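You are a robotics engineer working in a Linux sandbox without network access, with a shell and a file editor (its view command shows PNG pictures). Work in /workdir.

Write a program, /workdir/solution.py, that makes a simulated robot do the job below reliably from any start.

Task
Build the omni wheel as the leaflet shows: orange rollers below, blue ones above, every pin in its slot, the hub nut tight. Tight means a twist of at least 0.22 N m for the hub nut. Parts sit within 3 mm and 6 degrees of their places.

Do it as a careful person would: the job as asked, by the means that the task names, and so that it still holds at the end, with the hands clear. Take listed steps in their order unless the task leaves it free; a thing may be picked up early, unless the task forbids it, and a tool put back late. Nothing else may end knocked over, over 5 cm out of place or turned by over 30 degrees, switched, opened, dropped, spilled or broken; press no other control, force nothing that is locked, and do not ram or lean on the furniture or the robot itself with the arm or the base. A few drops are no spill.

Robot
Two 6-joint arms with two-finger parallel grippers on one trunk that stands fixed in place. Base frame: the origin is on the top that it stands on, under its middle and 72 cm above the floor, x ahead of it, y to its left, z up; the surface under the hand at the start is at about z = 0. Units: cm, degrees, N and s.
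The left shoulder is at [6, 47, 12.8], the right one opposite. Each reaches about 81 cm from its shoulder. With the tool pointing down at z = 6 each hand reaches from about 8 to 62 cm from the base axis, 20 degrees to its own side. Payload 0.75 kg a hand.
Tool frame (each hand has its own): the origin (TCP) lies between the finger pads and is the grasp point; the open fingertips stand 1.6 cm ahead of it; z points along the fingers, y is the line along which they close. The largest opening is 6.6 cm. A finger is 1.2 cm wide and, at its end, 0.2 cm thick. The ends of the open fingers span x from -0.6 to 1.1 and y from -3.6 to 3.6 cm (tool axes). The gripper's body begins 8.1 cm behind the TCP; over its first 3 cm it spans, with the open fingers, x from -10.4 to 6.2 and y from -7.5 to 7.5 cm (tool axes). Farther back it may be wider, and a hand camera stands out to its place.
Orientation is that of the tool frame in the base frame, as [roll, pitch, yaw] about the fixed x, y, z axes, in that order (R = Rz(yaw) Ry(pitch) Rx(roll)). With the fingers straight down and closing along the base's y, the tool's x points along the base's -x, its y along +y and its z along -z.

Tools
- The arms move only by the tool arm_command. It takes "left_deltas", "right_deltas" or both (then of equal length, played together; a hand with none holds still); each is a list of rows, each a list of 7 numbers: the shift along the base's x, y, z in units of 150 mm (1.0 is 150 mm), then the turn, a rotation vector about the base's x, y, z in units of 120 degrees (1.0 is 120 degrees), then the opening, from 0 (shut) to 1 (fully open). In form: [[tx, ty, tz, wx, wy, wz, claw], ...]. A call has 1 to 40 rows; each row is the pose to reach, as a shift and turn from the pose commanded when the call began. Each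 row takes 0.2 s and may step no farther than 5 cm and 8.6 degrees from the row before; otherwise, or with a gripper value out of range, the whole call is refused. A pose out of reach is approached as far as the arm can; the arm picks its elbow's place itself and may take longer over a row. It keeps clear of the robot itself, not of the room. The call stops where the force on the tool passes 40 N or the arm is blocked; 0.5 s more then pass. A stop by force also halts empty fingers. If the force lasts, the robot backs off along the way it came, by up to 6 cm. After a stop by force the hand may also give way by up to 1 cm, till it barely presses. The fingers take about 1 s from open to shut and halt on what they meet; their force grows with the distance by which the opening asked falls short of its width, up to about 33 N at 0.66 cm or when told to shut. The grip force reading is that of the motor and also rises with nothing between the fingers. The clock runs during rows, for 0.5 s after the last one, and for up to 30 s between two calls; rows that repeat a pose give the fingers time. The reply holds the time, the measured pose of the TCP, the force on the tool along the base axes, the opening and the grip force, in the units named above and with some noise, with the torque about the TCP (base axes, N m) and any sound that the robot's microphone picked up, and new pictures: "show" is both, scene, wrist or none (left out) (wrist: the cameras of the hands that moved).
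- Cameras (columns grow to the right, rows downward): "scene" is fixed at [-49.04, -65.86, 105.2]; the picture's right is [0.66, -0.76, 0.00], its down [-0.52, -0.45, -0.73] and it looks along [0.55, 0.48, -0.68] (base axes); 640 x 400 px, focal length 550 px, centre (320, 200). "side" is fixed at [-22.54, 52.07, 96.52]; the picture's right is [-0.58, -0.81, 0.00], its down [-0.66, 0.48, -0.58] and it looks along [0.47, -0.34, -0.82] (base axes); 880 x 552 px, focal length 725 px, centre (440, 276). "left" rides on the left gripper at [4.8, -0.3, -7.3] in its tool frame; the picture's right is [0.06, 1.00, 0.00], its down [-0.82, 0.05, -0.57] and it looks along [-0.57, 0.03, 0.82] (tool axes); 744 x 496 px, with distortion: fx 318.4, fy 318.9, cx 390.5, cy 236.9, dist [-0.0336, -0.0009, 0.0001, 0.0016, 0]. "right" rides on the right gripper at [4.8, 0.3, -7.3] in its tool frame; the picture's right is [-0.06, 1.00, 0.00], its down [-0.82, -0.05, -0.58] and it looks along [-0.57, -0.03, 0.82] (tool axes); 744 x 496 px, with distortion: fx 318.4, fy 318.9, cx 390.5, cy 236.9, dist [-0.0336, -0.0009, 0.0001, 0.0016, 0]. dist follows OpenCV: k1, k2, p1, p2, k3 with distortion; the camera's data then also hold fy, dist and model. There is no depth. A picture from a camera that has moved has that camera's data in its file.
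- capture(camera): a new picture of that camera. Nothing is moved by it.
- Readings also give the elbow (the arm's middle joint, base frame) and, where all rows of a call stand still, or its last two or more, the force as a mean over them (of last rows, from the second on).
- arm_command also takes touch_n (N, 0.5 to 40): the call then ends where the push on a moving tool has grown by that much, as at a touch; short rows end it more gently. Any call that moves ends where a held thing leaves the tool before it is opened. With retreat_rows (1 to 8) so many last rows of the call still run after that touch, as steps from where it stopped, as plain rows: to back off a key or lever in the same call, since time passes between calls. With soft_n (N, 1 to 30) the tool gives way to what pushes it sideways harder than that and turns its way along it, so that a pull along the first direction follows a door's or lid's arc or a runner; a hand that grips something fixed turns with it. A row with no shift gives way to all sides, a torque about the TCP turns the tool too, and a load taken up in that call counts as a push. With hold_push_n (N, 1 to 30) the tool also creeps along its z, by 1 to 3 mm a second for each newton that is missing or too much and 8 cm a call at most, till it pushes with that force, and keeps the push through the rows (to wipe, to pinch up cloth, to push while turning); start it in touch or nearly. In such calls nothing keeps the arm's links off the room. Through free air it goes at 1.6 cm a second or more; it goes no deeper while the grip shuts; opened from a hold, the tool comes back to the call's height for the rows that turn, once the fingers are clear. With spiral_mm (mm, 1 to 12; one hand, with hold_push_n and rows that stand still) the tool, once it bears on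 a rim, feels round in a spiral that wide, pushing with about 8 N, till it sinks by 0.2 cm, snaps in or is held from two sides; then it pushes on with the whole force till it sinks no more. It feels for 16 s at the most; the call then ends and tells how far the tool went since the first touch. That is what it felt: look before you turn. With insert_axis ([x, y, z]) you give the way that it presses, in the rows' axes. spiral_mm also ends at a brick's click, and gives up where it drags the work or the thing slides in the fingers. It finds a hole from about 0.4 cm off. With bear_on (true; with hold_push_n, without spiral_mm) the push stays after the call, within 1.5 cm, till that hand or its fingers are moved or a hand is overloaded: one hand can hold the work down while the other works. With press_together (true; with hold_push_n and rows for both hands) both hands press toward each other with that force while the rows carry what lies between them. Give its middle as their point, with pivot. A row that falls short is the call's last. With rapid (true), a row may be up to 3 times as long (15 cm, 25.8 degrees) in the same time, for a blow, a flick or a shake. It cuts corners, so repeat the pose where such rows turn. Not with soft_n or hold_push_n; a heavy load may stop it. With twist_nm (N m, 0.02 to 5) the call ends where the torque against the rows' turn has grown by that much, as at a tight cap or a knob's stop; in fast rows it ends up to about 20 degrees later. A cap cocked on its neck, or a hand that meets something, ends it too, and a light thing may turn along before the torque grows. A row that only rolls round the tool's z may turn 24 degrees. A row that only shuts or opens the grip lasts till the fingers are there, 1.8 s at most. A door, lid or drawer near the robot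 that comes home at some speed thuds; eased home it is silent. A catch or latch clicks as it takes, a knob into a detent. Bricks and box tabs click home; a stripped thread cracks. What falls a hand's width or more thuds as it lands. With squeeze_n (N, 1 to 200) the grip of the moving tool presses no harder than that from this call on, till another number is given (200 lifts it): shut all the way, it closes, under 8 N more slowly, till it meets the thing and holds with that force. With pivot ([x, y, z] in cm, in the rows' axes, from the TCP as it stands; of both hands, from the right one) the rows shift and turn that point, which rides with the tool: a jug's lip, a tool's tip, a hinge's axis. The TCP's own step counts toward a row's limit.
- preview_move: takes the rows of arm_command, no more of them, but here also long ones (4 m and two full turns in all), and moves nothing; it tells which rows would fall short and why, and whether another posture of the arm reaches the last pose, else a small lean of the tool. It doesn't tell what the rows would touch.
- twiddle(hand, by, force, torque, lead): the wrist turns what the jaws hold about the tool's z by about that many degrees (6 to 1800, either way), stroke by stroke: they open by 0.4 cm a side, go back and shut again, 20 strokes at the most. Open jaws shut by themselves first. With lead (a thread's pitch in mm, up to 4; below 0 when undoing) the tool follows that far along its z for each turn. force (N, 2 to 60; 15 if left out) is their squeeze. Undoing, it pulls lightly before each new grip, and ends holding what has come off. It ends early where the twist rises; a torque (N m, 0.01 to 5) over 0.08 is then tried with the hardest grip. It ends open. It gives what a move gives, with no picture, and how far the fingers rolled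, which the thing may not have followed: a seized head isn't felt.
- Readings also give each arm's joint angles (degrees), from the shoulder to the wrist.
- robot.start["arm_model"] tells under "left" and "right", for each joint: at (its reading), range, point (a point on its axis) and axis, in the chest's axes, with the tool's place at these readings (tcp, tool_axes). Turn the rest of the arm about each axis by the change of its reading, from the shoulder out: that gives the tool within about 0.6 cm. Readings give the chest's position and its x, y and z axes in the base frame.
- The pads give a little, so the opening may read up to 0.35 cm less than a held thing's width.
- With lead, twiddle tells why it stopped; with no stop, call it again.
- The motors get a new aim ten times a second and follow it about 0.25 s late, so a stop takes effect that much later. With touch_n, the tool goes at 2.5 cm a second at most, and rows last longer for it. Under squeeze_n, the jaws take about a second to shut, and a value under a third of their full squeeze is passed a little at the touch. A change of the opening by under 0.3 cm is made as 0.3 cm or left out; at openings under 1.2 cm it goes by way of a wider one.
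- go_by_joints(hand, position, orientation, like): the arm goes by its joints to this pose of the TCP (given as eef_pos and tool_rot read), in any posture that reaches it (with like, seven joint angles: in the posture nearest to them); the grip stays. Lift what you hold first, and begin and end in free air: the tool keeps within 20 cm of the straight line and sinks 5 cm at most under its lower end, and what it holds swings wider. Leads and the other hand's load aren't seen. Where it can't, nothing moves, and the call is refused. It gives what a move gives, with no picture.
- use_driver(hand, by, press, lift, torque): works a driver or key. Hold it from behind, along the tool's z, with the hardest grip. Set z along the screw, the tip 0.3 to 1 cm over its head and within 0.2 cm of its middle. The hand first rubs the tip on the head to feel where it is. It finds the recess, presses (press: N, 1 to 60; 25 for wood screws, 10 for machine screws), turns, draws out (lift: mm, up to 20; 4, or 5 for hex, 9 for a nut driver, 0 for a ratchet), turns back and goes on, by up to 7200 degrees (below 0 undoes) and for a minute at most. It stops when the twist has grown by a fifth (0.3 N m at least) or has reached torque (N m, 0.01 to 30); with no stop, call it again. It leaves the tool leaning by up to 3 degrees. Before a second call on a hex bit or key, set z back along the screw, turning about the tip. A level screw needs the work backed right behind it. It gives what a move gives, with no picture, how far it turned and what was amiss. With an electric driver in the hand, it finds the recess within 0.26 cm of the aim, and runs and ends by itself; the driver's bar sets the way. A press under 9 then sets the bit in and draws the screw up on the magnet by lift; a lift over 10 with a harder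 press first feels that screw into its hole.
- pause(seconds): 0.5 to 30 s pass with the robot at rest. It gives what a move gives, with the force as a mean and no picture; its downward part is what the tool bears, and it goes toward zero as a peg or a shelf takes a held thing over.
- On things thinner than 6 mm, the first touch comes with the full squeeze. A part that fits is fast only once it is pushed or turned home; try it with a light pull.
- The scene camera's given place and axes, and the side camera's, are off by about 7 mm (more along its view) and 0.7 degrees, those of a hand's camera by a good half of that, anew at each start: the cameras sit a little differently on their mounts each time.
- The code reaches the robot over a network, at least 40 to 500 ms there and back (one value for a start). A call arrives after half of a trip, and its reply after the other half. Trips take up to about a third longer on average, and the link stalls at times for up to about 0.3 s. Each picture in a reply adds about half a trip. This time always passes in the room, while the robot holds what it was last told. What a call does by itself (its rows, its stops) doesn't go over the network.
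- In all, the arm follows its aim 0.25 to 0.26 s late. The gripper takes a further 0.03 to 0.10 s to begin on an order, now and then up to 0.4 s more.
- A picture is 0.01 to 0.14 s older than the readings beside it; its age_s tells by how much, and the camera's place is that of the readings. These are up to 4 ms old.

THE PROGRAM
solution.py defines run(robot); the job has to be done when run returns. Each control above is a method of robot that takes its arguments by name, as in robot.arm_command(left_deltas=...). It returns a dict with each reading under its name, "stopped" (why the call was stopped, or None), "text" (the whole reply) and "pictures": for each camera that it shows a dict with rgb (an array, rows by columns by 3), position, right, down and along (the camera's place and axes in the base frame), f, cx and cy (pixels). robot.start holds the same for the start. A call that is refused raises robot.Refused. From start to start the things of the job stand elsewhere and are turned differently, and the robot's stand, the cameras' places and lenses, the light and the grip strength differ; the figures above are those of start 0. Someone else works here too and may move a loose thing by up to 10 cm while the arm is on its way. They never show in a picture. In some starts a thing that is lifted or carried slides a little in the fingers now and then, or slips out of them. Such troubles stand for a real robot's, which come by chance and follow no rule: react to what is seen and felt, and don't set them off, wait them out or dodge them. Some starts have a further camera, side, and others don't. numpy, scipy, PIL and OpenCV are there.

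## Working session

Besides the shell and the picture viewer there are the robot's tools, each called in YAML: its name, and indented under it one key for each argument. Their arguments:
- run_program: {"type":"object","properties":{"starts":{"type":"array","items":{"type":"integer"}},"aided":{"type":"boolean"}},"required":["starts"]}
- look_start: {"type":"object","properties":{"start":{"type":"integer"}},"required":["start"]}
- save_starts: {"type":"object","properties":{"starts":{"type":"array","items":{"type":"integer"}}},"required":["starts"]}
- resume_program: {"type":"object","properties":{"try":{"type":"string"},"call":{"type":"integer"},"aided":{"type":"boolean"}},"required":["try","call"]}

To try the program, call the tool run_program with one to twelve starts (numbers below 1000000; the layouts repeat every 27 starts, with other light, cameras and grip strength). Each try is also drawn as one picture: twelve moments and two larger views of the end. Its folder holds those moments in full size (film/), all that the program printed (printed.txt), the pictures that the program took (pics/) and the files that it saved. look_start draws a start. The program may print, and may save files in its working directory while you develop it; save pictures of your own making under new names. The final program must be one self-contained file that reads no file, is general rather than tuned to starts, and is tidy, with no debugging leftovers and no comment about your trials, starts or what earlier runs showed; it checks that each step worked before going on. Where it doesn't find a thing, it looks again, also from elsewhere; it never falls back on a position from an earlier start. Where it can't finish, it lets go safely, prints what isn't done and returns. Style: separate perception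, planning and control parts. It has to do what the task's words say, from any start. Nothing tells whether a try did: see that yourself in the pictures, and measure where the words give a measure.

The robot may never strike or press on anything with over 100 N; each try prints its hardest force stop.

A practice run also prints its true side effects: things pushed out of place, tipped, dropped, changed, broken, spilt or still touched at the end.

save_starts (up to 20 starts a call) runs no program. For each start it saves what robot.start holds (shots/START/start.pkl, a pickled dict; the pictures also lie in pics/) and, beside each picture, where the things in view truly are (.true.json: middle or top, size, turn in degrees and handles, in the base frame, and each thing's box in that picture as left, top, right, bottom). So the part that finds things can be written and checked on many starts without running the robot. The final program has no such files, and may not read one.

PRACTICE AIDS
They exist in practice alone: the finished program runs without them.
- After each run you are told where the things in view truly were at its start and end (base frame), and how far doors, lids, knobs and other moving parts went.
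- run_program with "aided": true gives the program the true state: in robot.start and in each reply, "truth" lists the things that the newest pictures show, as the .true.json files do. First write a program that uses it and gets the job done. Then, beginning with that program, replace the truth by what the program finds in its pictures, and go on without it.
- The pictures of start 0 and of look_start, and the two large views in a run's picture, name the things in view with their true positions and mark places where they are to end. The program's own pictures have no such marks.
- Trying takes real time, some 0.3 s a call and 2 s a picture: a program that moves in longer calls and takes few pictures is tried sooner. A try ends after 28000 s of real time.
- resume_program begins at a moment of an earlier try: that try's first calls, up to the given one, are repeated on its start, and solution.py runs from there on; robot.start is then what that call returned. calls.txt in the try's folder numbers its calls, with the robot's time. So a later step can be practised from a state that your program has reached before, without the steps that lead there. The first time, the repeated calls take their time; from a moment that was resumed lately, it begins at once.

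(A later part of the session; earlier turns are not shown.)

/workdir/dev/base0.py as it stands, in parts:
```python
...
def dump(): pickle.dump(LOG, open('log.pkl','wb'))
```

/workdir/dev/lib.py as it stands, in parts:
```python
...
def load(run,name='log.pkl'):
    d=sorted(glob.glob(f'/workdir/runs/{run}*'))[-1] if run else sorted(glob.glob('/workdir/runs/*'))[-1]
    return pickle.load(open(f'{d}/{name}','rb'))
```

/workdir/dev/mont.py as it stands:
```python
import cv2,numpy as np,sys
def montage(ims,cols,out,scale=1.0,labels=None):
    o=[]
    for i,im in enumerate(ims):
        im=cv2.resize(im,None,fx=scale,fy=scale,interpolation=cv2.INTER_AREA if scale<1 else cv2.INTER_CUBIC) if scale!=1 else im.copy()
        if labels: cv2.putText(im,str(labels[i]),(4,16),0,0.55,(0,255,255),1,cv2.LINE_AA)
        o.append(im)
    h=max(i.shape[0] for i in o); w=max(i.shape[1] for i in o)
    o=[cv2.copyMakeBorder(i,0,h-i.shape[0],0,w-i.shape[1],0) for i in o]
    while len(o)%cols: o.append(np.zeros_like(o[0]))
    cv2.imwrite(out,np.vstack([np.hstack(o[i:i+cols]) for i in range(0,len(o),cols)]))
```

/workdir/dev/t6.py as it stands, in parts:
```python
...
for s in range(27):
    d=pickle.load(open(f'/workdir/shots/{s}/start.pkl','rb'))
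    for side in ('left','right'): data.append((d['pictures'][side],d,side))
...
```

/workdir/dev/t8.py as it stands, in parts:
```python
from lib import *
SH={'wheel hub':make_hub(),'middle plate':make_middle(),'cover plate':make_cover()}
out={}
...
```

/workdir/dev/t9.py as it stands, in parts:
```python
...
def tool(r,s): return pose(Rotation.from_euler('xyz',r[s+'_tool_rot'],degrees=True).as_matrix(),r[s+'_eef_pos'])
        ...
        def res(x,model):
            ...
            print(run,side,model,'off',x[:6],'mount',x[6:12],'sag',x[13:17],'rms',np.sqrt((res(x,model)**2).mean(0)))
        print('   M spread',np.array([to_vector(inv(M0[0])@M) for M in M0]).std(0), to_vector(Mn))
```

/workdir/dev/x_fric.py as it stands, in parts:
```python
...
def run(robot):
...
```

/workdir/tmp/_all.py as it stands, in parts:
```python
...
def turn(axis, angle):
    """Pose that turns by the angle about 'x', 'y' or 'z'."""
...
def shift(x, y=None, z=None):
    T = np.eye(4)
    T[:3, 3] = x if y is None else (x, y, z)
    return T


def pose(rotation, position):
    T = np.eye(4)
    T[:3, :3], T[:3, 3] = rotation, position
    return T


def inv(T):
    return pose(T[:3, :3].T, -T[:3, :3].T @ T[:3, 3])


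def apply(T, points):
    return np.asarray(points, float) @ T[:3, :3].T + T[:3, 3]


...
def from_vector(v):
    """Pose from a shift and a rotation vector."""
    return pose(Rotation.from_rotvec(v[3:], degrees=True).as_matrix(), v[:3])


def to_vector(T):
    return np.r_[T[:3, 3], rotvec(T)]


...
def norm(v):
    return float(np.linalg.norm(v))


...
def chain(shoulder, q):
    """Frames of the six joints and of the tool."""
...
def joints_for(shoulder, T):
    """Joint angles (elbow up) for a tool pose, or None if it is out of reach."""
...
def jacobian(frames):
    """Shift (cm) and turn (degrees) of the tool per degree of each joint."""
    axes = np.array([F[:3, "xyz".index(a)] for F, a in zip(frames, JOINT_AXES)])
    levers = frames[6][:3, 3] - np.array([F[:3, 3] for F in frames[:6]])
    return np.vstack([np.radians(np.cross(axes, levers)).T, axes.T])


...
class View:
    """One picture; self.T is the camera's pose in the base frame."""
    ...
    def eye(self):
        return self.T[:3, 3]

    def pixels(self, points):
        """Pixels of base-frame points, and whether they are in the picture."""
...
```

```bash
cd /workdir && python3 - <<'EOF'
s=open('dev/t9.py').read()
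s=s.replace("        Mn=inv(","""        st=pickle.load(open(f'/workdir/shots/{run[9:]}/start.pkl','rb')); Ms=inv(tool(st,side))@View(st['pictures'][side]).T
        for l,_ in O: l['q0']=l['q']; l['q']=joints_for(sh,View(l['pic']).T@inv(Ms))
        M0=[Ms]*len(O)
        Mn=inv(""")
s=s.replace("        print('   M spread'","""        if side=='left':
            for i,(r,(l,_)) in enumerate(zip(res(x,'s'),O)): print('      ',r,l['q'].round(0),np.sign(l['q']-O[i-1][0]['q']).astype(int),l['q']-l['q0'])
        print('   M spread'""")
open('dev/t9.py','w').write(s)
EOF
python3 dev/t9.py
```

```text
006_start0 left  off [-2.19  0.15  0.74  4.49 -2.07 -0.12] mount [-0.15  0.44 -0.65  0.01  0.03 -0.  ] sag [0. 0. 0. 0.] rms [0.15 0.25 0.18 0.29 0.23 0.11]
006_start0 left s off [-2.25 -1.25  4.65  4.52 -1.89 -0.14] mount [-0.19  0.45 -0.47  0.03  0.04 -0.01] sag [ 1.16 -4.03  0.07  0.9 ] rms [0.14 0.26 0.11 0.16 0.24 0.08]
       [ 0.03 -0.17  0.13  0.22  0.03 -0.13] [-64.  18.  84.  13.  80. -12.] [-1  1 -1  1  1  1] [ 0.   -0.21  0.34 -0.01 -0.16 -0.11]
       [ 0.05 -0.28  0.11 -0.04 -0.3  -0.07] [-60.  18.  87.   7.  74.  25.] [ 1 -1  1 -1 -1  1] [ 0.06 -0.3   0.45 -0.07 -0.16  0.01]
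       [-0.11 -0.13  0.01  0.03  0.36 -0.05] [-61.  31.  61.   8. 108.   3.] [-1  1 -1  1  1 -1] [-0.01 -0.34  0.47 -0.02 -0.22 -0.07]
       [-0.01 -0.16  0.02 -0.   -0.   -0.18] [-64.  28.  74.  18.  90.  59.] [-1 -1  1  1 -1  1] [ 0.12 -0.43  0.57 -0.08 -0.18  0.01]
       [-0.01 -0.15 -0.01 -0.15  0.16  0.09] [ -56.   26.   72.   -8.   87. -100.] [ 1 -1 -1 -1 -1 -1] [ 0.05  0.13 -0.28  0.13  0.19 -0.02]
       [ 0.09 -0.29  0.16 -0.14 -0.16  0.05] [-56.  15.  88. -16.  67. -90.] [ 1 -1  1 -1 -1  1] [ 0.06  0.09 -0.27  0.11  0.19 -0.06]
       [ 0.06 -0.22  0.11  0.05 -0.26 -0.1 ] [-60.  16.  92.  17.  65.  86.] [-1  1  1  1 -1  1] [ 0.23 -0.31  0.37 -0.16 -0.06  0.18]
       [ 0.02 -0.18  0.08  0.06  0.    0.02] [-59.  22.  75.   4.  87.   3.] [ 1  1 -1 -1  1 -1] [-0.01 -0.23  0.36 -0.06 -0.16 -0.11]
       [-0.07 -0.14 -0.06 -0.07  0.25  0.1 ] [-59.  32.  60.  -5. 108. -52.] [ 1  1 -1 -1  1 -1] [-0.06 -0.02 -0.04  0.02  0.   -0.14]
       [ 0.19  0.27 -0.11 -0.3   0.2   0.01] [ 11.  -5. 114.   2.  64.  77.] [ 1 -1  1  1 -1  1] [ 0.29 -0.06  0.03 -0.08  0.02  0.28]
       [ 0.18  0.42 -0.19 -0.27  0.31 -0.02] [ 11.   2. 105.   6.  84.  34.] [-1  1 -1  1  1 -1] [ 0.09 -0.04 -0.02 -0.05  0.02  0.04]
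       [ 0.25  0.36 -0.14 -0.28 -0.26 -0.01] [  9.  -0. 106.  -1.  77. -41.] [-1 -1  1 -1 -1 -1] [-0.02  0.19 -0.25  0.05  0.08 -0.07]
       [ 0.31  0.35 -0.12 -0.05 -0.37 -0.06] [  6.  -2. 111.   2.  68. -85.] [-1 -1  1  1 -1 -1] [ 0.03  0.23 -0.37  0.08  0.12 -0.06]
   M spread [0. 0. 0. 0. 0. 0.] [  4.81  -0.17  -7.27 -28.07 -26.45  83.68]
006_start0 right  off [ 0.92  0.3  -0.22 -2.68  0.11 -0.63] mount [-0.04 -0.14  0.16 -0.3   0.89 -0.03] sag [ 0. -0.  0.  0.] rms [0.07 0.05 0.03 0.23 0.12 0.03]
006_start0 right s off [ 0.92  0.66  0.24 -2.7   0.21 -0.6 ] mount [-0.03 -0.13  0.12 -0.26  0.84 -0.02] sag [-0.16 -0.6  -0.14 -0.22] rms [0.06 0.04 0.03 0.19 0.17 0.03]
   M spread [0. 0. 0. 0. 0. 0.] [  4.79   0.31  -7.29 -26.94 -28.63  90.29]
006_start2 left  off [ 2.09  0.36 -1.28 -4.68  2.82  4.06] mount [-0.27  0.35 -0.01  0.14 -0.2   0.16] sag [-0.  0.  0.  0.] rms [0.13 0.12 0.11 0.12 0.22 0.08]
006_start2 left s off [ 2.13  1.45 -3.62 -4.66  2.91  4.14] mount [-0.25  0.3   0.05  0.18 -0.27  0.17] sag [-0.86  2.19 -0.01  1.18] rms [0.07 0.06 0.04 0.16 0.2  0.08]
       [ 0.02  0.   -0.01  0.16  0.17  0.07] [-67.  42.  46.  13.  95.  -8.] [-1  1 -1  1  1  1] [-0.12 -0.22  0.51  0.04 -0.22 -0.25]
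       [ 0.02 -0.05 -0.02  0.25 -0.13  0.12] [-64.  39.  51.   7.  88.  27.] [ 1 -1  1 -1 -1  1] [-0.11 -0.42  0.8   0.09 -0.37 -0.22]
       [ 0.01 -0.01 -0.06  0.33 -0.12  0.05] [-64.  33.  61.   5.  83. -12.] [-1 -1  1 -1 -1 -1] [-0.14 -0.15  0.26  0.06 -0.07 -0.19]
       [ 0.01 -0.05  0.02  0.16 -0.32  0.05] [ -61.   38.   49.   -4.   84. -109.] [ 1  1 -1 -1  1 -1] [ 0.13  0.09 -0.03 -0.11 -0.17  0.24]
       [ 0.01 -0.13  0.    0.03 -0.24 -0.1 ] [-58.  35.  61. -17.  72. -94.] [ 1 -1  1 -1 -1  1] [ 0.14  0.17 -0.29 -0.12  0.09  0.09]
       [-0.03 -0.11  0.    0.04 -0.09  0.01] [-59.  40.  48.  -2.  88.  74.] [-1  1 -1  1  1  1] [-0.01 -0.86  1.58  0.05 -0.82  0.  ]
       [-0.02 -0.04 -0.    0.01 -0.2  -0.04] [-63.  36.  57.  -8.  77. -94.] [-1 -1  1 -1 -1 -1] [ 0.1   0.03 -0.12 -0.09  0.12  0.06]
       [ 0.01 -0.09  0.08 -0.09 -0.19 -0.02] [ -62.   47.   34.   -4.   97. -103.] [ 1  1 -1  1  1 -1] [ 0.08  0.22 -0.4  -0.03  0.2   0.08]
       [-0.01 -0.04 -0.05  0.15 -0.09  0.06] [-61.  35.  58.  -1.  85.   4.] [ 1 -1  1  1 -1  1] [-0.15 -0.27  0.52  0.12 -0.19 -0.2 ]
       [ 0.   -0.03  0.07 -0.07 -0.34  0.04] [  3.  -2. 111.   4.  87.  64.] [ 1 -1  1  1  1  1] [ 0.1  -0.3   0.24  0.03 -0.01  0.06]
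       [ 0.   -0.07  0.03 -0.15 -0.12  0.09] [ -2.  -0. 111.  11.  89.  52.] [-1  1 -1  1  1 -1] [ 0.02 -0.23  0.22  0.06  0.    0.03]
       [-0.21  0.02  0.01 -0.23 -0.18 -0.19] [  4. -10. 121. -13.  68. -69.] [ 1 -1  1 -1 -1 -1] [ 0.3   0.29 -0.27 -0.13  0.13  0.37]
       [-0.13 -0.02  0.02 -0.11  0.21  0.07] [ -9.  -3. 119.  12.  76. -12.] [-1  1 -1  1  1  1] [-0.04  0.04  0.04 -0.02 -0.02 -0.14]
   M spread [0. 0. 0. 0. 0. 0.] [  4.9   -0.22  -7.27 -28.14 -26.56  83.62]
006_start2 right  off [-1.05 -0.41  0.44  3.29 -0.33 -1.  ] mount [-0.48 -0.08  0.31 -0.25 -0.02 -0.04] sag [-0. -0.  0.  0.] rms [0.09 0.07 0.08 0.24 0.22 0.05]
006_start2 right s off [-1.07 -1.16  0.16  3.31 -0.45 -1.07] mount [-0.48 -0.07  0.33 -0.22 -0.03 -0.04] sag [ 0.47  0.55 -0.03 -0.15] rms [0.07 0.05 0.04 0.26 0.17 0.05]
   M spread [0. 0. 0. 0. 0. 0.] [  4.81   0.25  -7.3  -26.86 -28.48  90.23]
006_start7 left  off [ 0.15  1.02 -1.21  0.54  1.34 -0.19] mount [ 0.36 -0.1  -0.04  0.1  -0.31 -0.01] sag [ 0. -0.  0.  0.] rms [0.13 0.06 0.04 0.15 0.14 0.05]
006_start7 left s off [ 0.15  1.16 -1.98  0.54  1.33 -0.18] mount [ 0.36 -0.1  -0.04  0.1  -0.31 -0.01] sag [-0.12  0.78  0.   -0.04] rms [0.13 0.06 0.04 0.16 0.14 0.05]
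       [-0.14  0.03 -0.03  0.02 -0.05 -0.01] [-73.  28.  70.  12.  85. -11.] [-1  1 -1  1  1  1] [-0.25  0.12 -0.21 -0.02  0.18 -0.31]
       [-0.02  0.04 -0.02 -0.05  0.04 -0.03] [-69.  26.  74.   7.  79.  25.] [ 1 -1  1 -1 -1  1] [-0.32 -0.08  0.14 -0.08  0.07 -0.44]
       [-0.13  0.04  0.   -0.2  -0.    0.  ] [-70.  43.  41.   8. 117.   4.] [-1  1 -1  1  1 -1] [-0.22 -0.07  0.23 -0.16 -0.12 -0.43]
       [-0.03 -0.   -0.02 -0.08  0.15 -0.09] [-73.  38.  57.  18.  97.  61.] [-1 -1  1  1 -1  1] [-0.31 -0.38  0.79 -0.11 -0.16 -0.51]
       [-0.11 -0.11 -0.05 -0.06 -0.1   0.04] [ -65.   35.   58.   -8.   92. -101.] [ 1 -1  1 -1 -1 -1] [ 0.09 -0.14  0.28  0.09 -0.07 -0.05]
       [-0.11 -0.12  0.05  0.16 -0.04  0.08] [-64.  23.  76. -16.  72. -92.] [ 1 -1  1 -1 -1  1] [ 0.09 -0.08  0.1   0.02  0.07 -0.05]
       [ 0.06 -0.03  0.05  0.03  0.04 -0.02] [-69.  22.  80.  17.  69.  87.] [-1 -1  1  1 -1  1] [-0.3  -0.5   0.83  0.07 -0.15 -0.54]
       [-0.05 -0.02 -0.04 -0.3   0.   -0.05] [-68.  32.  60.   3.  93.   3.] [ 1  1 -1 -1  1 -1] [-0.26  0.02 -0.06 -0.02  0.02 -0.38]
       [ 0.08 -0.03 -0.   -0.01  0.01 -0.01] [-67.  23.  75.   3.  74.  76.] [ 1 -1  1 -1 -1  1] [-0.34 -0.47  0.75 -0.   -0.16 -0.45]
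       [ 0.16 -0.1   0.06  0.15  0.32  0.02] [  -7.  -11.  125.   -3.   61. -100.] [ 1 -1  1 -1 -1 -1] [ 0.54 -0.14  0.08  0.08  0.13  0.34]
       [ 0.25 -0.01  0.02  0.27  0.1   0.07] [ -3.  -9. 117.  -3.  76. -39.] [ 1  1 -1 -1  1  1] [ 0.14  0.1  -0.12  0.06  0.05  0.02]
       [ 0.19 -0.03  0.05  0.2   0.09  0.04] [ -8. -12. 121.   2.  67. -84.] [-1 -1  1  1 -1 -1] [ 0.48 -0.1   0.01  0.04  0.05  0.32]
       [ 0.16 -0.06 -0.    0.17  0.28  0.04] [ -6.  -3. 113.  -3.  85. -51.] [ 1  1 -1 -1  1  1] [ 0.22  0.11 -0.05  0.06 -0.07  0.05]
   M spread [0. 0. 0. 0. 0. 0.] [  4.94  -0.38  -7.35 -28.1  -26.41  83.63]
006_start7 right  off [ 0.58  0.22  0.09 -1.09 -0.49 -2.29] mount [ 0.68  0.34 -1.   -0.17  0.01 -0.09] sag [-0. -0. -0.  0.] rms [0.07 0.05 0.06 0.13 0.17 0.05]
006_start7 right s off [ 0.59 -0.13  1.42 -1.09 -0.51 -2.29] mount [ 0.68  0.34 -0.98 -0.18 -0.01 -0.09] sag [ 0.26 -1.29 -0.18  0.12] rms [0.06 0.04 0.04 0.14 0.14 0.04]
   M spread [0. 0. 0. 0. 0. 0.] [  4.65   0.22  -7.14 -26.89 -28.53  90.19]
```

```bash
cd /workdir && cat > dev/t9.py <<'EOF'
from lib import *
F=pickle.load(open('/workdir/tmp/fits006.pkl','rb'))
def tool(r,s): return pose(Rotation.from_euler('xyz',r[s+'_tool_rot'],degrees=True).as_matrix(),r[s+'_eef_pos'])
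def loads(sh,q):
    fr=chain(sh,q); J=jacobian(fr); ax=J[3:].T; g=np.array([0,0,-1.])
    pts=[(fr[2][:3,3],1,0.5),(fr[4][:3,3],2,0.6),(apply(fr[6],[-1.5,0,-11]),5,0.9)]
    t=np.zeros(6)
    for p,last,m in pts:
        for j in range(last+1): t[j]+=m*ax[j]@np.cross(p-fr[j][:3,3],g)
    return t/np.array([1,70,45,8,8,8])
for run in F:
    L=load(run)
    for side in ('left','right'):
        O=[(l,inv(View(l['pic']).T)@T) for l,T in zip(L,F[run]) if l['side']==side]
        sh=O[0][0]['shoulder']
        # camera vs tool reading
        A=np.vstack([np.c_[np.eye(3),tool(l['read'],side)[:3,:3]] for l,_ in O]); b=np.concatenate([View(l['pic']).eye-tool(l['read'],side)[:3,3] for l,_ in O])
        x=np.linalg.lstsq(A,b,rcond=None)[0]; print(run,side,sh,'cam-eef base',x[:3],'tool',x[3:],'rms',(A@x-b).std().round(3))
        mir=-1 if side=='left' else 1
        Q=[np.delete(l['read'][side+'_joint angles'],2)*(mir,1,1,mir,1,mir) for l,_ in O]
        d=np.array([chain(sh,q)[6][:3,3]-tool(l['read'],side)[:3,3] for q,(l,_) in zip(Q,O)]); print('    fk-eef',d.mean(0),d.std(0))
        Ms=pose((inv(tool(O[0][0]['read'],side))@View(O[0][0]['pic']).T)[:3,:3],x[3:])
        Q=[joints_for(sh,shift(-x[:3])@View(l['pic']).T@inv(Ms)) for l,_ in O]
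        G=[loads(sh,q) for q in Q]
        def res(x,model):
            out=[]
            for (l,C),q,g in zip(O,Q,G):
                t=l['thing']; k=0 if l['name']=='wheel hub' else 1
                T0=shift(*t['centre'][:2],t['foot_top_z'][0])@turn('z',t['yaw']+x[18+k])
                q=q+x[:6]+(x[12:18]*g if 's' in model else 0)
                T=chain(sh+(x[20:23] if 'b' in model else 0),q)[6]@from_vector(x[6:12])@Ms@C
                if 't' in model: T=shift(sh)@from_vector(np.r_[0,0,0,x[23:25],0])@shift(-sh)@T
                out.append(to_vector(inv(T0)@T))
            return np.array(out)
        for model in ('','b','bt','sb'):
            x=least_squares(lambda x:np.r_[(res(x,model)/[.1,.1,.1,.3,.3,.2]).ravel(),x[:6]/3,x[6:9]/.4,x[9:12]/.6,x[12:18]/2,x[18:20]/.3,x[20:23]/.5,x[23:]/1],np.zeros(25)).x
            print('   ',model.ljust(2),'off',x[:6],'mount',x[6:12],'sag',x[13:17],'base',x[20:],'rms',np.sqrt((res(x,model)**2).mean(0)))
EOF
python3 dev/t9.py
```

```text
006_start0 left [ 6.   47.   12.81] cam-eef base [0.05 0.11 0.04] tool [ 4.76 -0.28 -7.28] rms 0.013
    fk-eef [-0.01  0.02 -0.03] [0.03 0.03 0.02]
       off [-2.07  0.12  0.69  4.5  -1.96 -0.04] mount [-0.15  0.44 -0.63  0.    0.01 -0.  ] sag [-0.  0.  0.  0.] base [0. 0. 0. 0. 0.] rms [0.15 0.2  0.18 0.3  0.22 0.09]
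    b  off [-1.38  0.6   0.02  4.38 -1.82  0.44] mount [-0.2   0.43 -0.35 -0.12 -0.05  0.02] sag [ 0.  0.  0. -0.] base [-0.58 -0.23  0.31  0.    0.  ] rms [0.04 0.04 0.14 0.29 0.18 0.07]
    bt off [-1.2  -0.05  0.06  4.05 -1.52  0.67] mount [-0.24  0.46 -0.29 -0.11 -0.    0.03] sag [ 0. -0.  0. -0.] base [-0.58 -0.35  0.02  0.45 -0.22] rms [0.01 0.01 0.02 0.08 0.16 0.02]
    sb off [-1.37 -1.41 -0.93  4.44 -1.4   0.51] mount [-0.23  0.44 -0.28 -0.09 -0.04  0.02] sag [ 1.43  0.97 -0.03  0.21] base [-0.56 -0.35 -0.02  0.    0.  ] rms [0.02 0.02 0.06 0.09 0.16 0.03]
006_start0 right [  6.   -47.    12.81] cam-eef base [ 0.03 -0.01 -0.01] tool [ 4.78  0.28 -7.32] rms 0.024
    fk-eef [-0.    0.   -0.01] [0.03 0.02 0.04]
       off [ 0.89  0.31 -0.23 -2.69  0.13 -0.63] mount [-0.04 -0.14  0.18 -0.3   0.88 -0.03] sag [ 0. -0.  0. -0.] base [0. 0. 0. 0. 0.] rms [0.06 0.04 0.03 0.22 0.12 0.03]
    b  off [ 0.92  0.24 -0.01 -2.82  0.19 -0.49] mount [-0.02 -0.12  0.13 -0.24  0.79 -0.02] sag [ 0.  0. -0.  0.] base [0.05 0.2  0.03 0.   0.  ] rms [0.02 0.02 0.02 0.12 0.1  0.02]
    bt off [ 0.87 -0.12  0.02 -2.74  0.2  -0.56] mount [-0.02 -0.13  0.15 -0.26  0.81 -0.02] sag [ 0. -0.  0. -0.] base [ 0.05  0.21  0.03 -0.3   0.11] rms [0.02 0.02 0.02 0.11 0.06 0.02]
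    sb off [ 0.93  0.18  0.09 -2.82  0.3  -0.48] mount [-0.01 -0.11  0.09 -0.24  0.79 -0.02] sag [ 0.04 -0.12  0.   -0.33] base [ 0.08  0.2  -0.04  0.    0.  ] rms [0.02 0.01 0.02 0.11 0.11 0.02]
006_start2 left [ 6.   47.01 12.8 ] cam-eef base [-0.02  0.13  0.01] tool [ 4.77 -0.29 -7.3 ] rms 0.02
    fk-eef [-0.02  0.02 -0.01] [0.03 0.01 0.03]
       off [ 2.12  0.32 -1.27 -4.61  2.94  4.04] mount [-0.26  0.38  0.    0.18 -0.23  0.16] sag [ 0. -0. -0. -0.] base [0. 0. 0. 0. 0.] rms [0.16 0.16 0.11 0.15 0.22 0.09]
    b  off [ 1.47 -0.21 -0.33 -4.67  2.36  3.6 ] mount [-0.26  0.27 -0.04  0.18 -0.19  0.14] sag [-0. -0. -0.  0.] base [ 0.56  0.42 -0.02  0.    0.  ] rms [0.02 0.03 0.03 0.09 0.19 0.04]
    bt off [ 1.44 -0.05 -0.48 -4.52  2.38  3.65] mount [-0.23  0.26 -0.07  0.14 -0.26  0.15] sag [-0. -0. -0. -0.] base [ 0.55  0.43  0.03 -0.13  0.23] rms [0.01 0.02 0.02 0.08 0.11 0.04]
    sb off [ 1.53  0.57 -0.51 -4.71  2.36  3.68] mount [-0.24  0.26 -0.08  0.15 -0.23  0.15] sag [-0.41 -0.06 -0.14  0.11] base [0.49 0.45 0.04 0.   0.  ] rms [0.02 0.02 0.02 0.08 0.13 0.04]
006_start2 right [  6.   -46.99  12.8 ] cam-eef base [0.04 0.01 0.01] tool [ 4.78  0.29 -7.29] rms 0.013
    fk-eef [ 0.    0.01 -0.01] [0.02 0.02 0.03]
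       off [-1.08 -0.39  0.36  3.29 -0.3  -1.02] mount [-0.48 -0.08  0.32 -0.24 -0.02 -0.04] sag [0. 0. 0. 0.] base [0. 0. 0. 0. 0.] rms [0.09 0.07 0.07 0.23 0.21 0.05]
    b  off [-1.09 -0.13  0.03  3.43 -0.46 -1.02] mount [-0.48 -0.04  0.24 -0.19 -0.04 -0.04] sag [ 0.  0.  0. -0.] base [-0.13 -0.29 -0.06  0.    0.  ] rms [0.03 0.01 0.02 0.1  0.12 0.04]
    bt off [-1.08 -0.05  0.08  3.47 -0.5  -1.02] mount [-0.48 -0.04  0.24 -0.19 -0.04 -0.04] sag [ 0.  0.  0. -0.] base [-0.12 -0.3  -0.04  0.04 -0.1 ] rms [0.02 0.01 0.02 0.11 0.12 0.04]
    sb off [-1.07 -0.2  -0.11  3.43 -0.51 -1.01] mount [-0.49 -0.04  0.25 -0.19 -0.05 -0.04] sag [ 0.04  0.23  0.08 -0.14] base [-0.12 -0.28 -0.03  0.    0.  ] rms [0.02 0.01 0.02 0.1  0.12 0.04]
006_start7 left [ 6.01 47.02 12.8 ] cam-eef base [-0.15  0.12  0.04] tool [ 4.76 -0.29 -7.27] rms 0.011
    fk-eef [-0.    0.03 -0.02] [0.03 0.02 0.03]
       off [ 0.04  0.75 -0.96  0.6   1.45 -0.29] mount [ 0.32 -0.11 -0.01  0.15 -0.33 -0.01] sag [-0.  0.  0.  0.] base [0. 0. 0. 0. 0.] rms [0.08 0.05 0.03 0.16 0.11 0.04]
    b  off [-0.2   0.56 -0.63  0.62  1.36 -0.47] mount [ 0.3  -0.09 -0.03  0.19 -0.32 -0.02] sag [ 0.  0. -0.  0.] base [ 0.22  0.02 -0.01  0.    0.  ] rms [0.04 0.03 0.04 0.17 0.1  0.05]
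    bt off [-0.13 -0.1  -0.45  0.41  1.48 -0.36] mount [ 0.24 -0.1   0.03  0.08 -0.24 -0.01] sag [ 0. -0. -0.  0.] base [ 0.28 -0.05 -0.13  0.37  0.01] rms [0.02 0.02 0.02 0.12 0.08 0.04]
    sb off [-0.19 -0.21 -0.77  0.61  1.48 -0.42] mount [ 0.27 -0.1  -0.03  0.12 -0.32 -0.02] sag [ 0.44  0.28 -0.08 -0.16] base [ 0.25 -0.05 -0.15  0.    0.  ] rms [0.02 0.02 0.03 0.12 0.13 0.03]
006_start7 right [  6.01 -46.98  12.8 ] cam-eef base [ 0.03  0.04 -0.04] tool [ 4.65  0.28 -7.17] rms 0.015
    fk-eef [ 0.02  0.02 -0.03] [0.02 0.02 0.03]
       off [ 0.56  0.26  0.05 -1.08 -0.52 -2.31] mount [ 0.67  0.34 -0.97 -0.17  0.02 -0.09] sag [-0.  0. -0.  0.] base [0. 0. 0. 0. 0.] rms [0.07 0.05 0.05 0.13 0.16 0.05]
    b  off [ 0.26  0.4  -0.27 -1.11 -0.38 -2.55] mount [ 0.65  0.32 -0.72 -0.13  0.01 -0.1 ] sag [ 0.  0.  0. -0.] base [-0.29  0.1   0.19  0.    0.  ] rms [0.03 0.02 0.02 0.13 0.15 0.04]
    bt off [ 0.25  0.32 -0.19 -1.02 -0.39 -2.56] mount [ 0.65  0.32 -0.72 -0.14 -0.   -0.1 ] sag [ 0.  0.  0. -0.] base [-0.26  0.11  0.18 -0.07 -0.1 ] rms [0.03 0.02 0.02 0.14 0.14 0.04]
    sb off [ 0.29  0.11 -0.36 -1.15 -0.37 -2.51] mount [ 0.63  0.32 -0.57 -0.14 -0.   -0.1 ] sag [0.16 0.21 0.4  0.3 ] base [-0.26  0.14  0.32  0.    0.  ] rms [0.03 0.02 0.02 0.13 0.16 0.03]
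```

```bash
cd /workdir && cat > dev/t10.py <<'EOF'
from lib import *
TR={}
for s in range(27):
    th={}
    for f in glob.glob(f'/workdir/shots/{s}/**/*.true.json',recursive=True):
        d=json.load(open(f))
        d=d if isinstance(d,list) else d.get('things',d)
        for t in d: th[(t['name'],tuple(t.get('centre',t.get('middle',[0]))))]=t
    TR[s]=list(th.values())
pickle.dump(TR,open('/workdir/tmp/truth.pkl','wb'))
print({t['name'] for s in TR for t in TR[s]})
print([t for t in TR[0] if t['name'] not in('roller',)])
ims=[]
for s in TR:
    g=lambda n:[t for t in TR[s] if t['name']==n]
    h=np.array(g('wheel hub')[0]['centre']); d=lambda p,sg:round(math.hypot(p[0]-6,p[1]-47*sg))
    R=g('roller'); P=np.array([t['centre'] for t in R]); dd=np.linalg.norm(P[:,None]-P,axis=2)+np.eye(len(P))*99
    print(s,'hub',h[:2],d(h,1),d(h,-1),'n',len(R),'mind',dd.min().round(1),'hubd',np.linalg.norm(P[:,:2]-h[:2],axis=1).min().round(1),'maxreach',max(min(d(p,1),d(p,-1)) for p in P),'min',min(min(d(p,1),d(p,-1)) for p in P),
      [(n[:3],d(t['centre'],1),d(t['centre'],-1),t['foot_top_z'][0],t['tilt']) for n in('middle plate','cover plate','hub nut') for t in g(n)])
    st=pickle.load(open(f'/workdir/shots/{s}/start.pkl','rb'))
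    for t in R:
        if t['centre'][2]>1.38:
            best=None
            for c,p in st['pictures'].items():
                v=View(p); uv,ok=v.pixels(np.array([t['centre']])); sc=v.f[0]/norm(v.eye-t['centre'])
                if ok[0]:
                    r=6*sc; crop=cv2.getRectSubPix(v.rgb,(int(2*r),int(2*r)),tuple(uv[0].astype(float)))
                    hsv=cv2.cvtColor(crop,cv2.COLOR_RGB2HSV); c0=hsv[int(r*.7):int(r*1.3),int(r*.7):int(r*1.3)]; vis=((c0[...,1]>170)&(c0[...,2]>40)).mean()
                    if best is None or sc*vis**.5>best[0]: best=(sc*vis**.5,crop)
            im=cv2.resize(best[1][...,::-1],(220,220),interpolation=cv2.INTER_CUBIC); cv2.putText(im,f"{s} z{t['centre'][2]} t{t['tilt']} y{t['yaw']}",(3,14),0,.5,(0,0,255),1); ims.append(im)
montage(ims,7,'/workdir/tmp/racks.jpg',1.0)
EOF
python3 dev/t10.py
```

```text
{'middle plate', 'roller', 'hub nut', 'cover plate', 'wheel hub'}
[{'name': 'wheel hub', 'centre': [30.4, 8.0, 4.0], 'size': [11.8, 12.4, 7.6], 'yaw': -170.0, 'tilt': 0, 'foot_top_z': [0.2, 7.8], 'box': [114, -50, 310, 54]}, {'name': 'middle plate', 'centre': [40.2, 53.3, 2.2], 'size': [12.4, 12.4, 4.3], 'yaw': -69.0, 'tilt': 0, 'foot_top_z': [0.0, 4.3], 'box': [665, 28, 804, 177]}, {'name': 'cover plate', 'centre': [22.5, -36.1, 1.1], 'size': [12.4, 11.8, 2.1], 'yaw': -20.0, 'tilt': 0, 'foot_top_z': [0.0, 2.1]}, {'name': 'hub nut', 'centre': [12.4, -16.0, 0.8], 'size': [4.0, 4.0, 1.6], 'yaw': 50.0, 'tilt': 0, 'foot_top_z': [0.0, 1.6]}]
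0 hub [30.4  8. ] 46 60 n 12 mind 6.9 hubd 11.6 maxreach 60 min 15 [('mid', 35, 106, 0.0, 0), ('cov', 85, 20, 0.0, 0), ('hub', 63, 32, 0.0, 0)]
1 hub [19.2 -1.3] 50 48 n 12 mind 7.3 hubd 13.5 maxreach 58 min 27 [('mid', 28, 94, 0.0, 0), ('cov', 90, 17, 0.0, 0), ('hub', 100, 49, 0.0, 0)]
2 hub [32.5 -2.2] 56 52 n 12 mind 7.4 hubd 14.9 maxreach 62 min 23 [('mid', 30, 98, 0.0, 0), ('cov', 89, 21, 0.0, 0), ('hub', 92, 45, 0.0, 0)]
3 hub [16.7  7.2] 41 55 n 12 mind 5.9 hubd 13.7 maxreach 57 min 21 [('mid', 36, 102, 0.0, 0), ('cov', 86, 25, 0.0, 0), ('hub', 92, 52, 0.0, 0)]
4 hub [19.2 -1.7] 50 47 n 12 mind 6.3 hubd 13.8 maxreach 59 min 23 [('mid', 29, 98, 0.0, 0), ('cov', 97, 24, 0.0, 0), ('hub', 91, 37, 0.0, 0)]
5 hub [31.9 10. ] 45 63 n 12 mind 7.7 hubd 12.0 maxreach 60 min 16 [('mid', 33, 103, 0.0, 0), ('cov', 65, 30, 0.0, 0), ('hub', 76, 40, 0.0, 0)]
6 hub [30.5  9.3] 45 61 n 12 mind 9.6 hubd 12.8 maxreach 58 min 14 [('mid', 30, 107, 0.0, 0), ('cov', 76, 23, 0.0, 0), ('hub', 66, 57, 0.0, 0)]
7 hub [25.8  1. ] 50 52 n 12 mind 7.2 hubd 14.5 maxreach 54 min 20 [('mid', 30, 97, 0.0, 0), ('cov', 90, 23, 0.0, 0), ('hub', 89, 40, 0.0, 0)]
8 hub [19.7  2.3] 47 51 n 12 mind 6.0 hubd 13.8 maxreach 55 min 16 [('mid', 37, 101, 0.0, 0), ('cov', 87, 30, 0.0, 0), ('hub', 77, 48, 0.0, 0)]
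9 hub [18.7  8.6] 40 57 n 12 mind 5.9 hubd 16.4 maxreach 61 min 14 [('mid', 22, 100, 0.0, 0), ('cov', 75, 22, 0.0, 0), ('hub', 54, 59, 0.2, 0)]
10 hub [33.3  9.9] 46 63 n 12 mind 7.1 hubd 13.2 maxreach 61 min 21 [('mid', 23, 104, 0.0, 0), ('cov', 85, 20, 0.0, 0), ('hub', 77, 52, 0.0, 0)]
11 hub [31.2  0.2] 53 54 n 12 mind 7.1 hubd 11.0 maxreach 60 min 33 [('mid', 30, 88, 0.0, 0), ('cov', 102, 28, 0.0, 0), ('hub', 98, 57, 0.0, 0)]
12 hub [40.6 -4.1] 62 55 n 12 mind 5.8 hubd 14.7 maxreach 55 min 27 [('mid', 31, 97, 0.0, 0), ('cov', 94, 22, 0.0, 0), ('hub', 85, 52, 0.0, 0)]
13 hub [ 31.1 -12.1] 64 43 n 12 mind 8.1 hubd 13.1 maxreach 60 min 23 [('mid', 25, 72, 0.0, 0), ('cov', 101, 20, 0.0, 0), ('hub', 75, 51, 0.0, 0)]
14 hub [31.9 -6. ] 59 48 n 12 mind 7.4 hubd 12.2 maxreach 59 min 32 [('mid', 22, 88, 0.0, 0), ('cov', 95, 23, 0.0, 0), ('hub', 102, 57, 0.0, 0)]
15 hub [ 32.6 -10.3] 63 45 n 12 mind 8.6 hubd 10.5 maxreach 58 min 19 [('mid', 19, 78, 0.0, 0), ('cov', 105, 18, 0.0, 0), ('hub', 95, 30, 0.0, 0)]
16 hub [39. -3.] 60 55 n 12 mind 6.7 hubd 13.8 maxreach 57 min 21 [('mid', 27, 96, 0.0, 0), ('cov', 90, 19, 0.0, 0), ('hub', 91, 44, 0.0, 0)]
17 hub [ 31.9 -10. ] 63 45 n 12 mind 6.8 hubd 12.8 maxreach 61 min 19 [('mid', 25, 78, 0.0, 0), ('cov', 103, 31, 0.0, 0), ('hub', 91, 43, 0.0, 0)]
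18 hub [31.1 -2.6] 56 51 n 12 mind 8.2 hubd 11.9 maxreach 61 min 28 [('mid', 19, 90, 0.0, 0), ('cov', 92, 19, 0.0, 0), ('hub', 87, 38, 0.0, 0)]
19 hub [30.5 -0.2] 53 53 n 12 mind 5.5 hubd 14.6 maxreach 61 min 24 [('mid', 26, 91, 0.0, 0), ('cov', 88, 23, 0.0, 0), ('hub', 89, 57, 0.0, 0)]
20 hub [27.5 10.6] 42 61 n 12 mind 5.9 hubd 14.1 maxreach 58 min 14 [('mid', 24, 102, 0.0, 0), ('cov', 78, 22, 0.0, 0), ('hub', 82, 58, 0.0, 0)]
21 hub [31.8 -4.6] 58 50 n 12 mind 5.9 hubd 15.1 maxreach 59 min 23 [('mid', 33, 93, 0.0, 0), ('cov', 96, 20, 0.0, 0), ('hub', 76, 50, 0.0, 0)]
22 hub [33.6  6.8] 49 60 n 12 mind 7.3 hubd 13.1 maxreach 57 min 23 [('mid', 20, 101, 0.0, 0), ('cov', 81, 21, 0.0, 0), ('hub', 84, 55, 0.0, 0)]
23 hub [30.1  1.4] 52 54 n 12 mind 5.5 hubd 10.4 maxreach 62 min 17 [('mid', 20, 89, 0.0, 0), ('cov', 96, 28, 0.0, 0), ('hub', 88, 56, 0.0, 0)]
24 hub [40.2 14.4] 47 70 n 12 mind 5.8 hubd 10.8 maxreach 61 min 17 [('mid', 19, 102, 0.0, 0), ('cov', 86, 20, 0.0, 0), ('hub', 80, 44, 0.0, 0)]
25 hub [33.3 10.2] 46 63 n 12 mind 7.4 hubd 11.7 maxreach 60 min 16 [('mid', 20, 104, 0.0, 0), ('cov', 90, 31, 0.0, 0), ('hub', 58, 40, 0.0, 0)]
26 hub [36.6 -0.8] 57 55 n 12 mind 8.6 hubd 12.2 maxreach 54 min 15 [('mid', 32, 93, 0.0, 0), ('cov', 87, 23, 0.0, 0), ('hub', 91, 39, 0.0, 0)]
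```

View /workdir/tmp/racks.jpg

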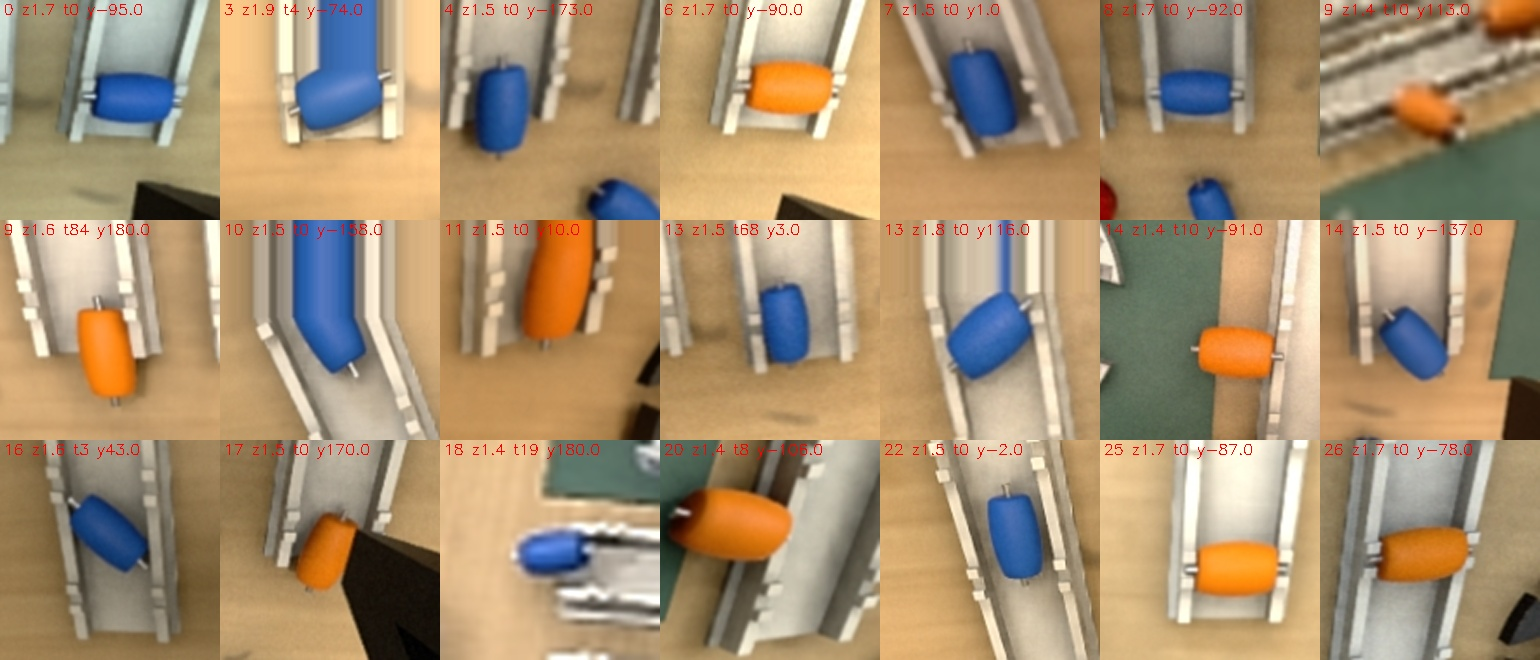

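```bash
cd /workdir && cat > dev/t11.py <<'EOF'
from lib import *
ims=[]
for s in (1,3,6,9,12,13,19,24,26):
    st=pickle.load(open(f'/workdir/shots/{s}/start.pkl','rb')); im=st['pictures']['scene']['rgb'][...,::-1].copy(); cv2.putText(im,str(s),(5,20),0,.7,(0,0,255),2); ims.append(im)
montage(ims,3,'/workdir/tmp/a.jpg',1.0)
ims=[]
for s in (0,1,3,6,12,24):
    st=pickle.load(open(f'/workdir/shots/{s}/start.pkl','rb')); ims.append(st['pictures']['right']['rgb'][::-1,::-1,::-1].copy())
montage(ims,3,'/workdir/tmp/b.jpg',0.85)
EOF
python3 dev/t11.py
```

```text
(no output)
```

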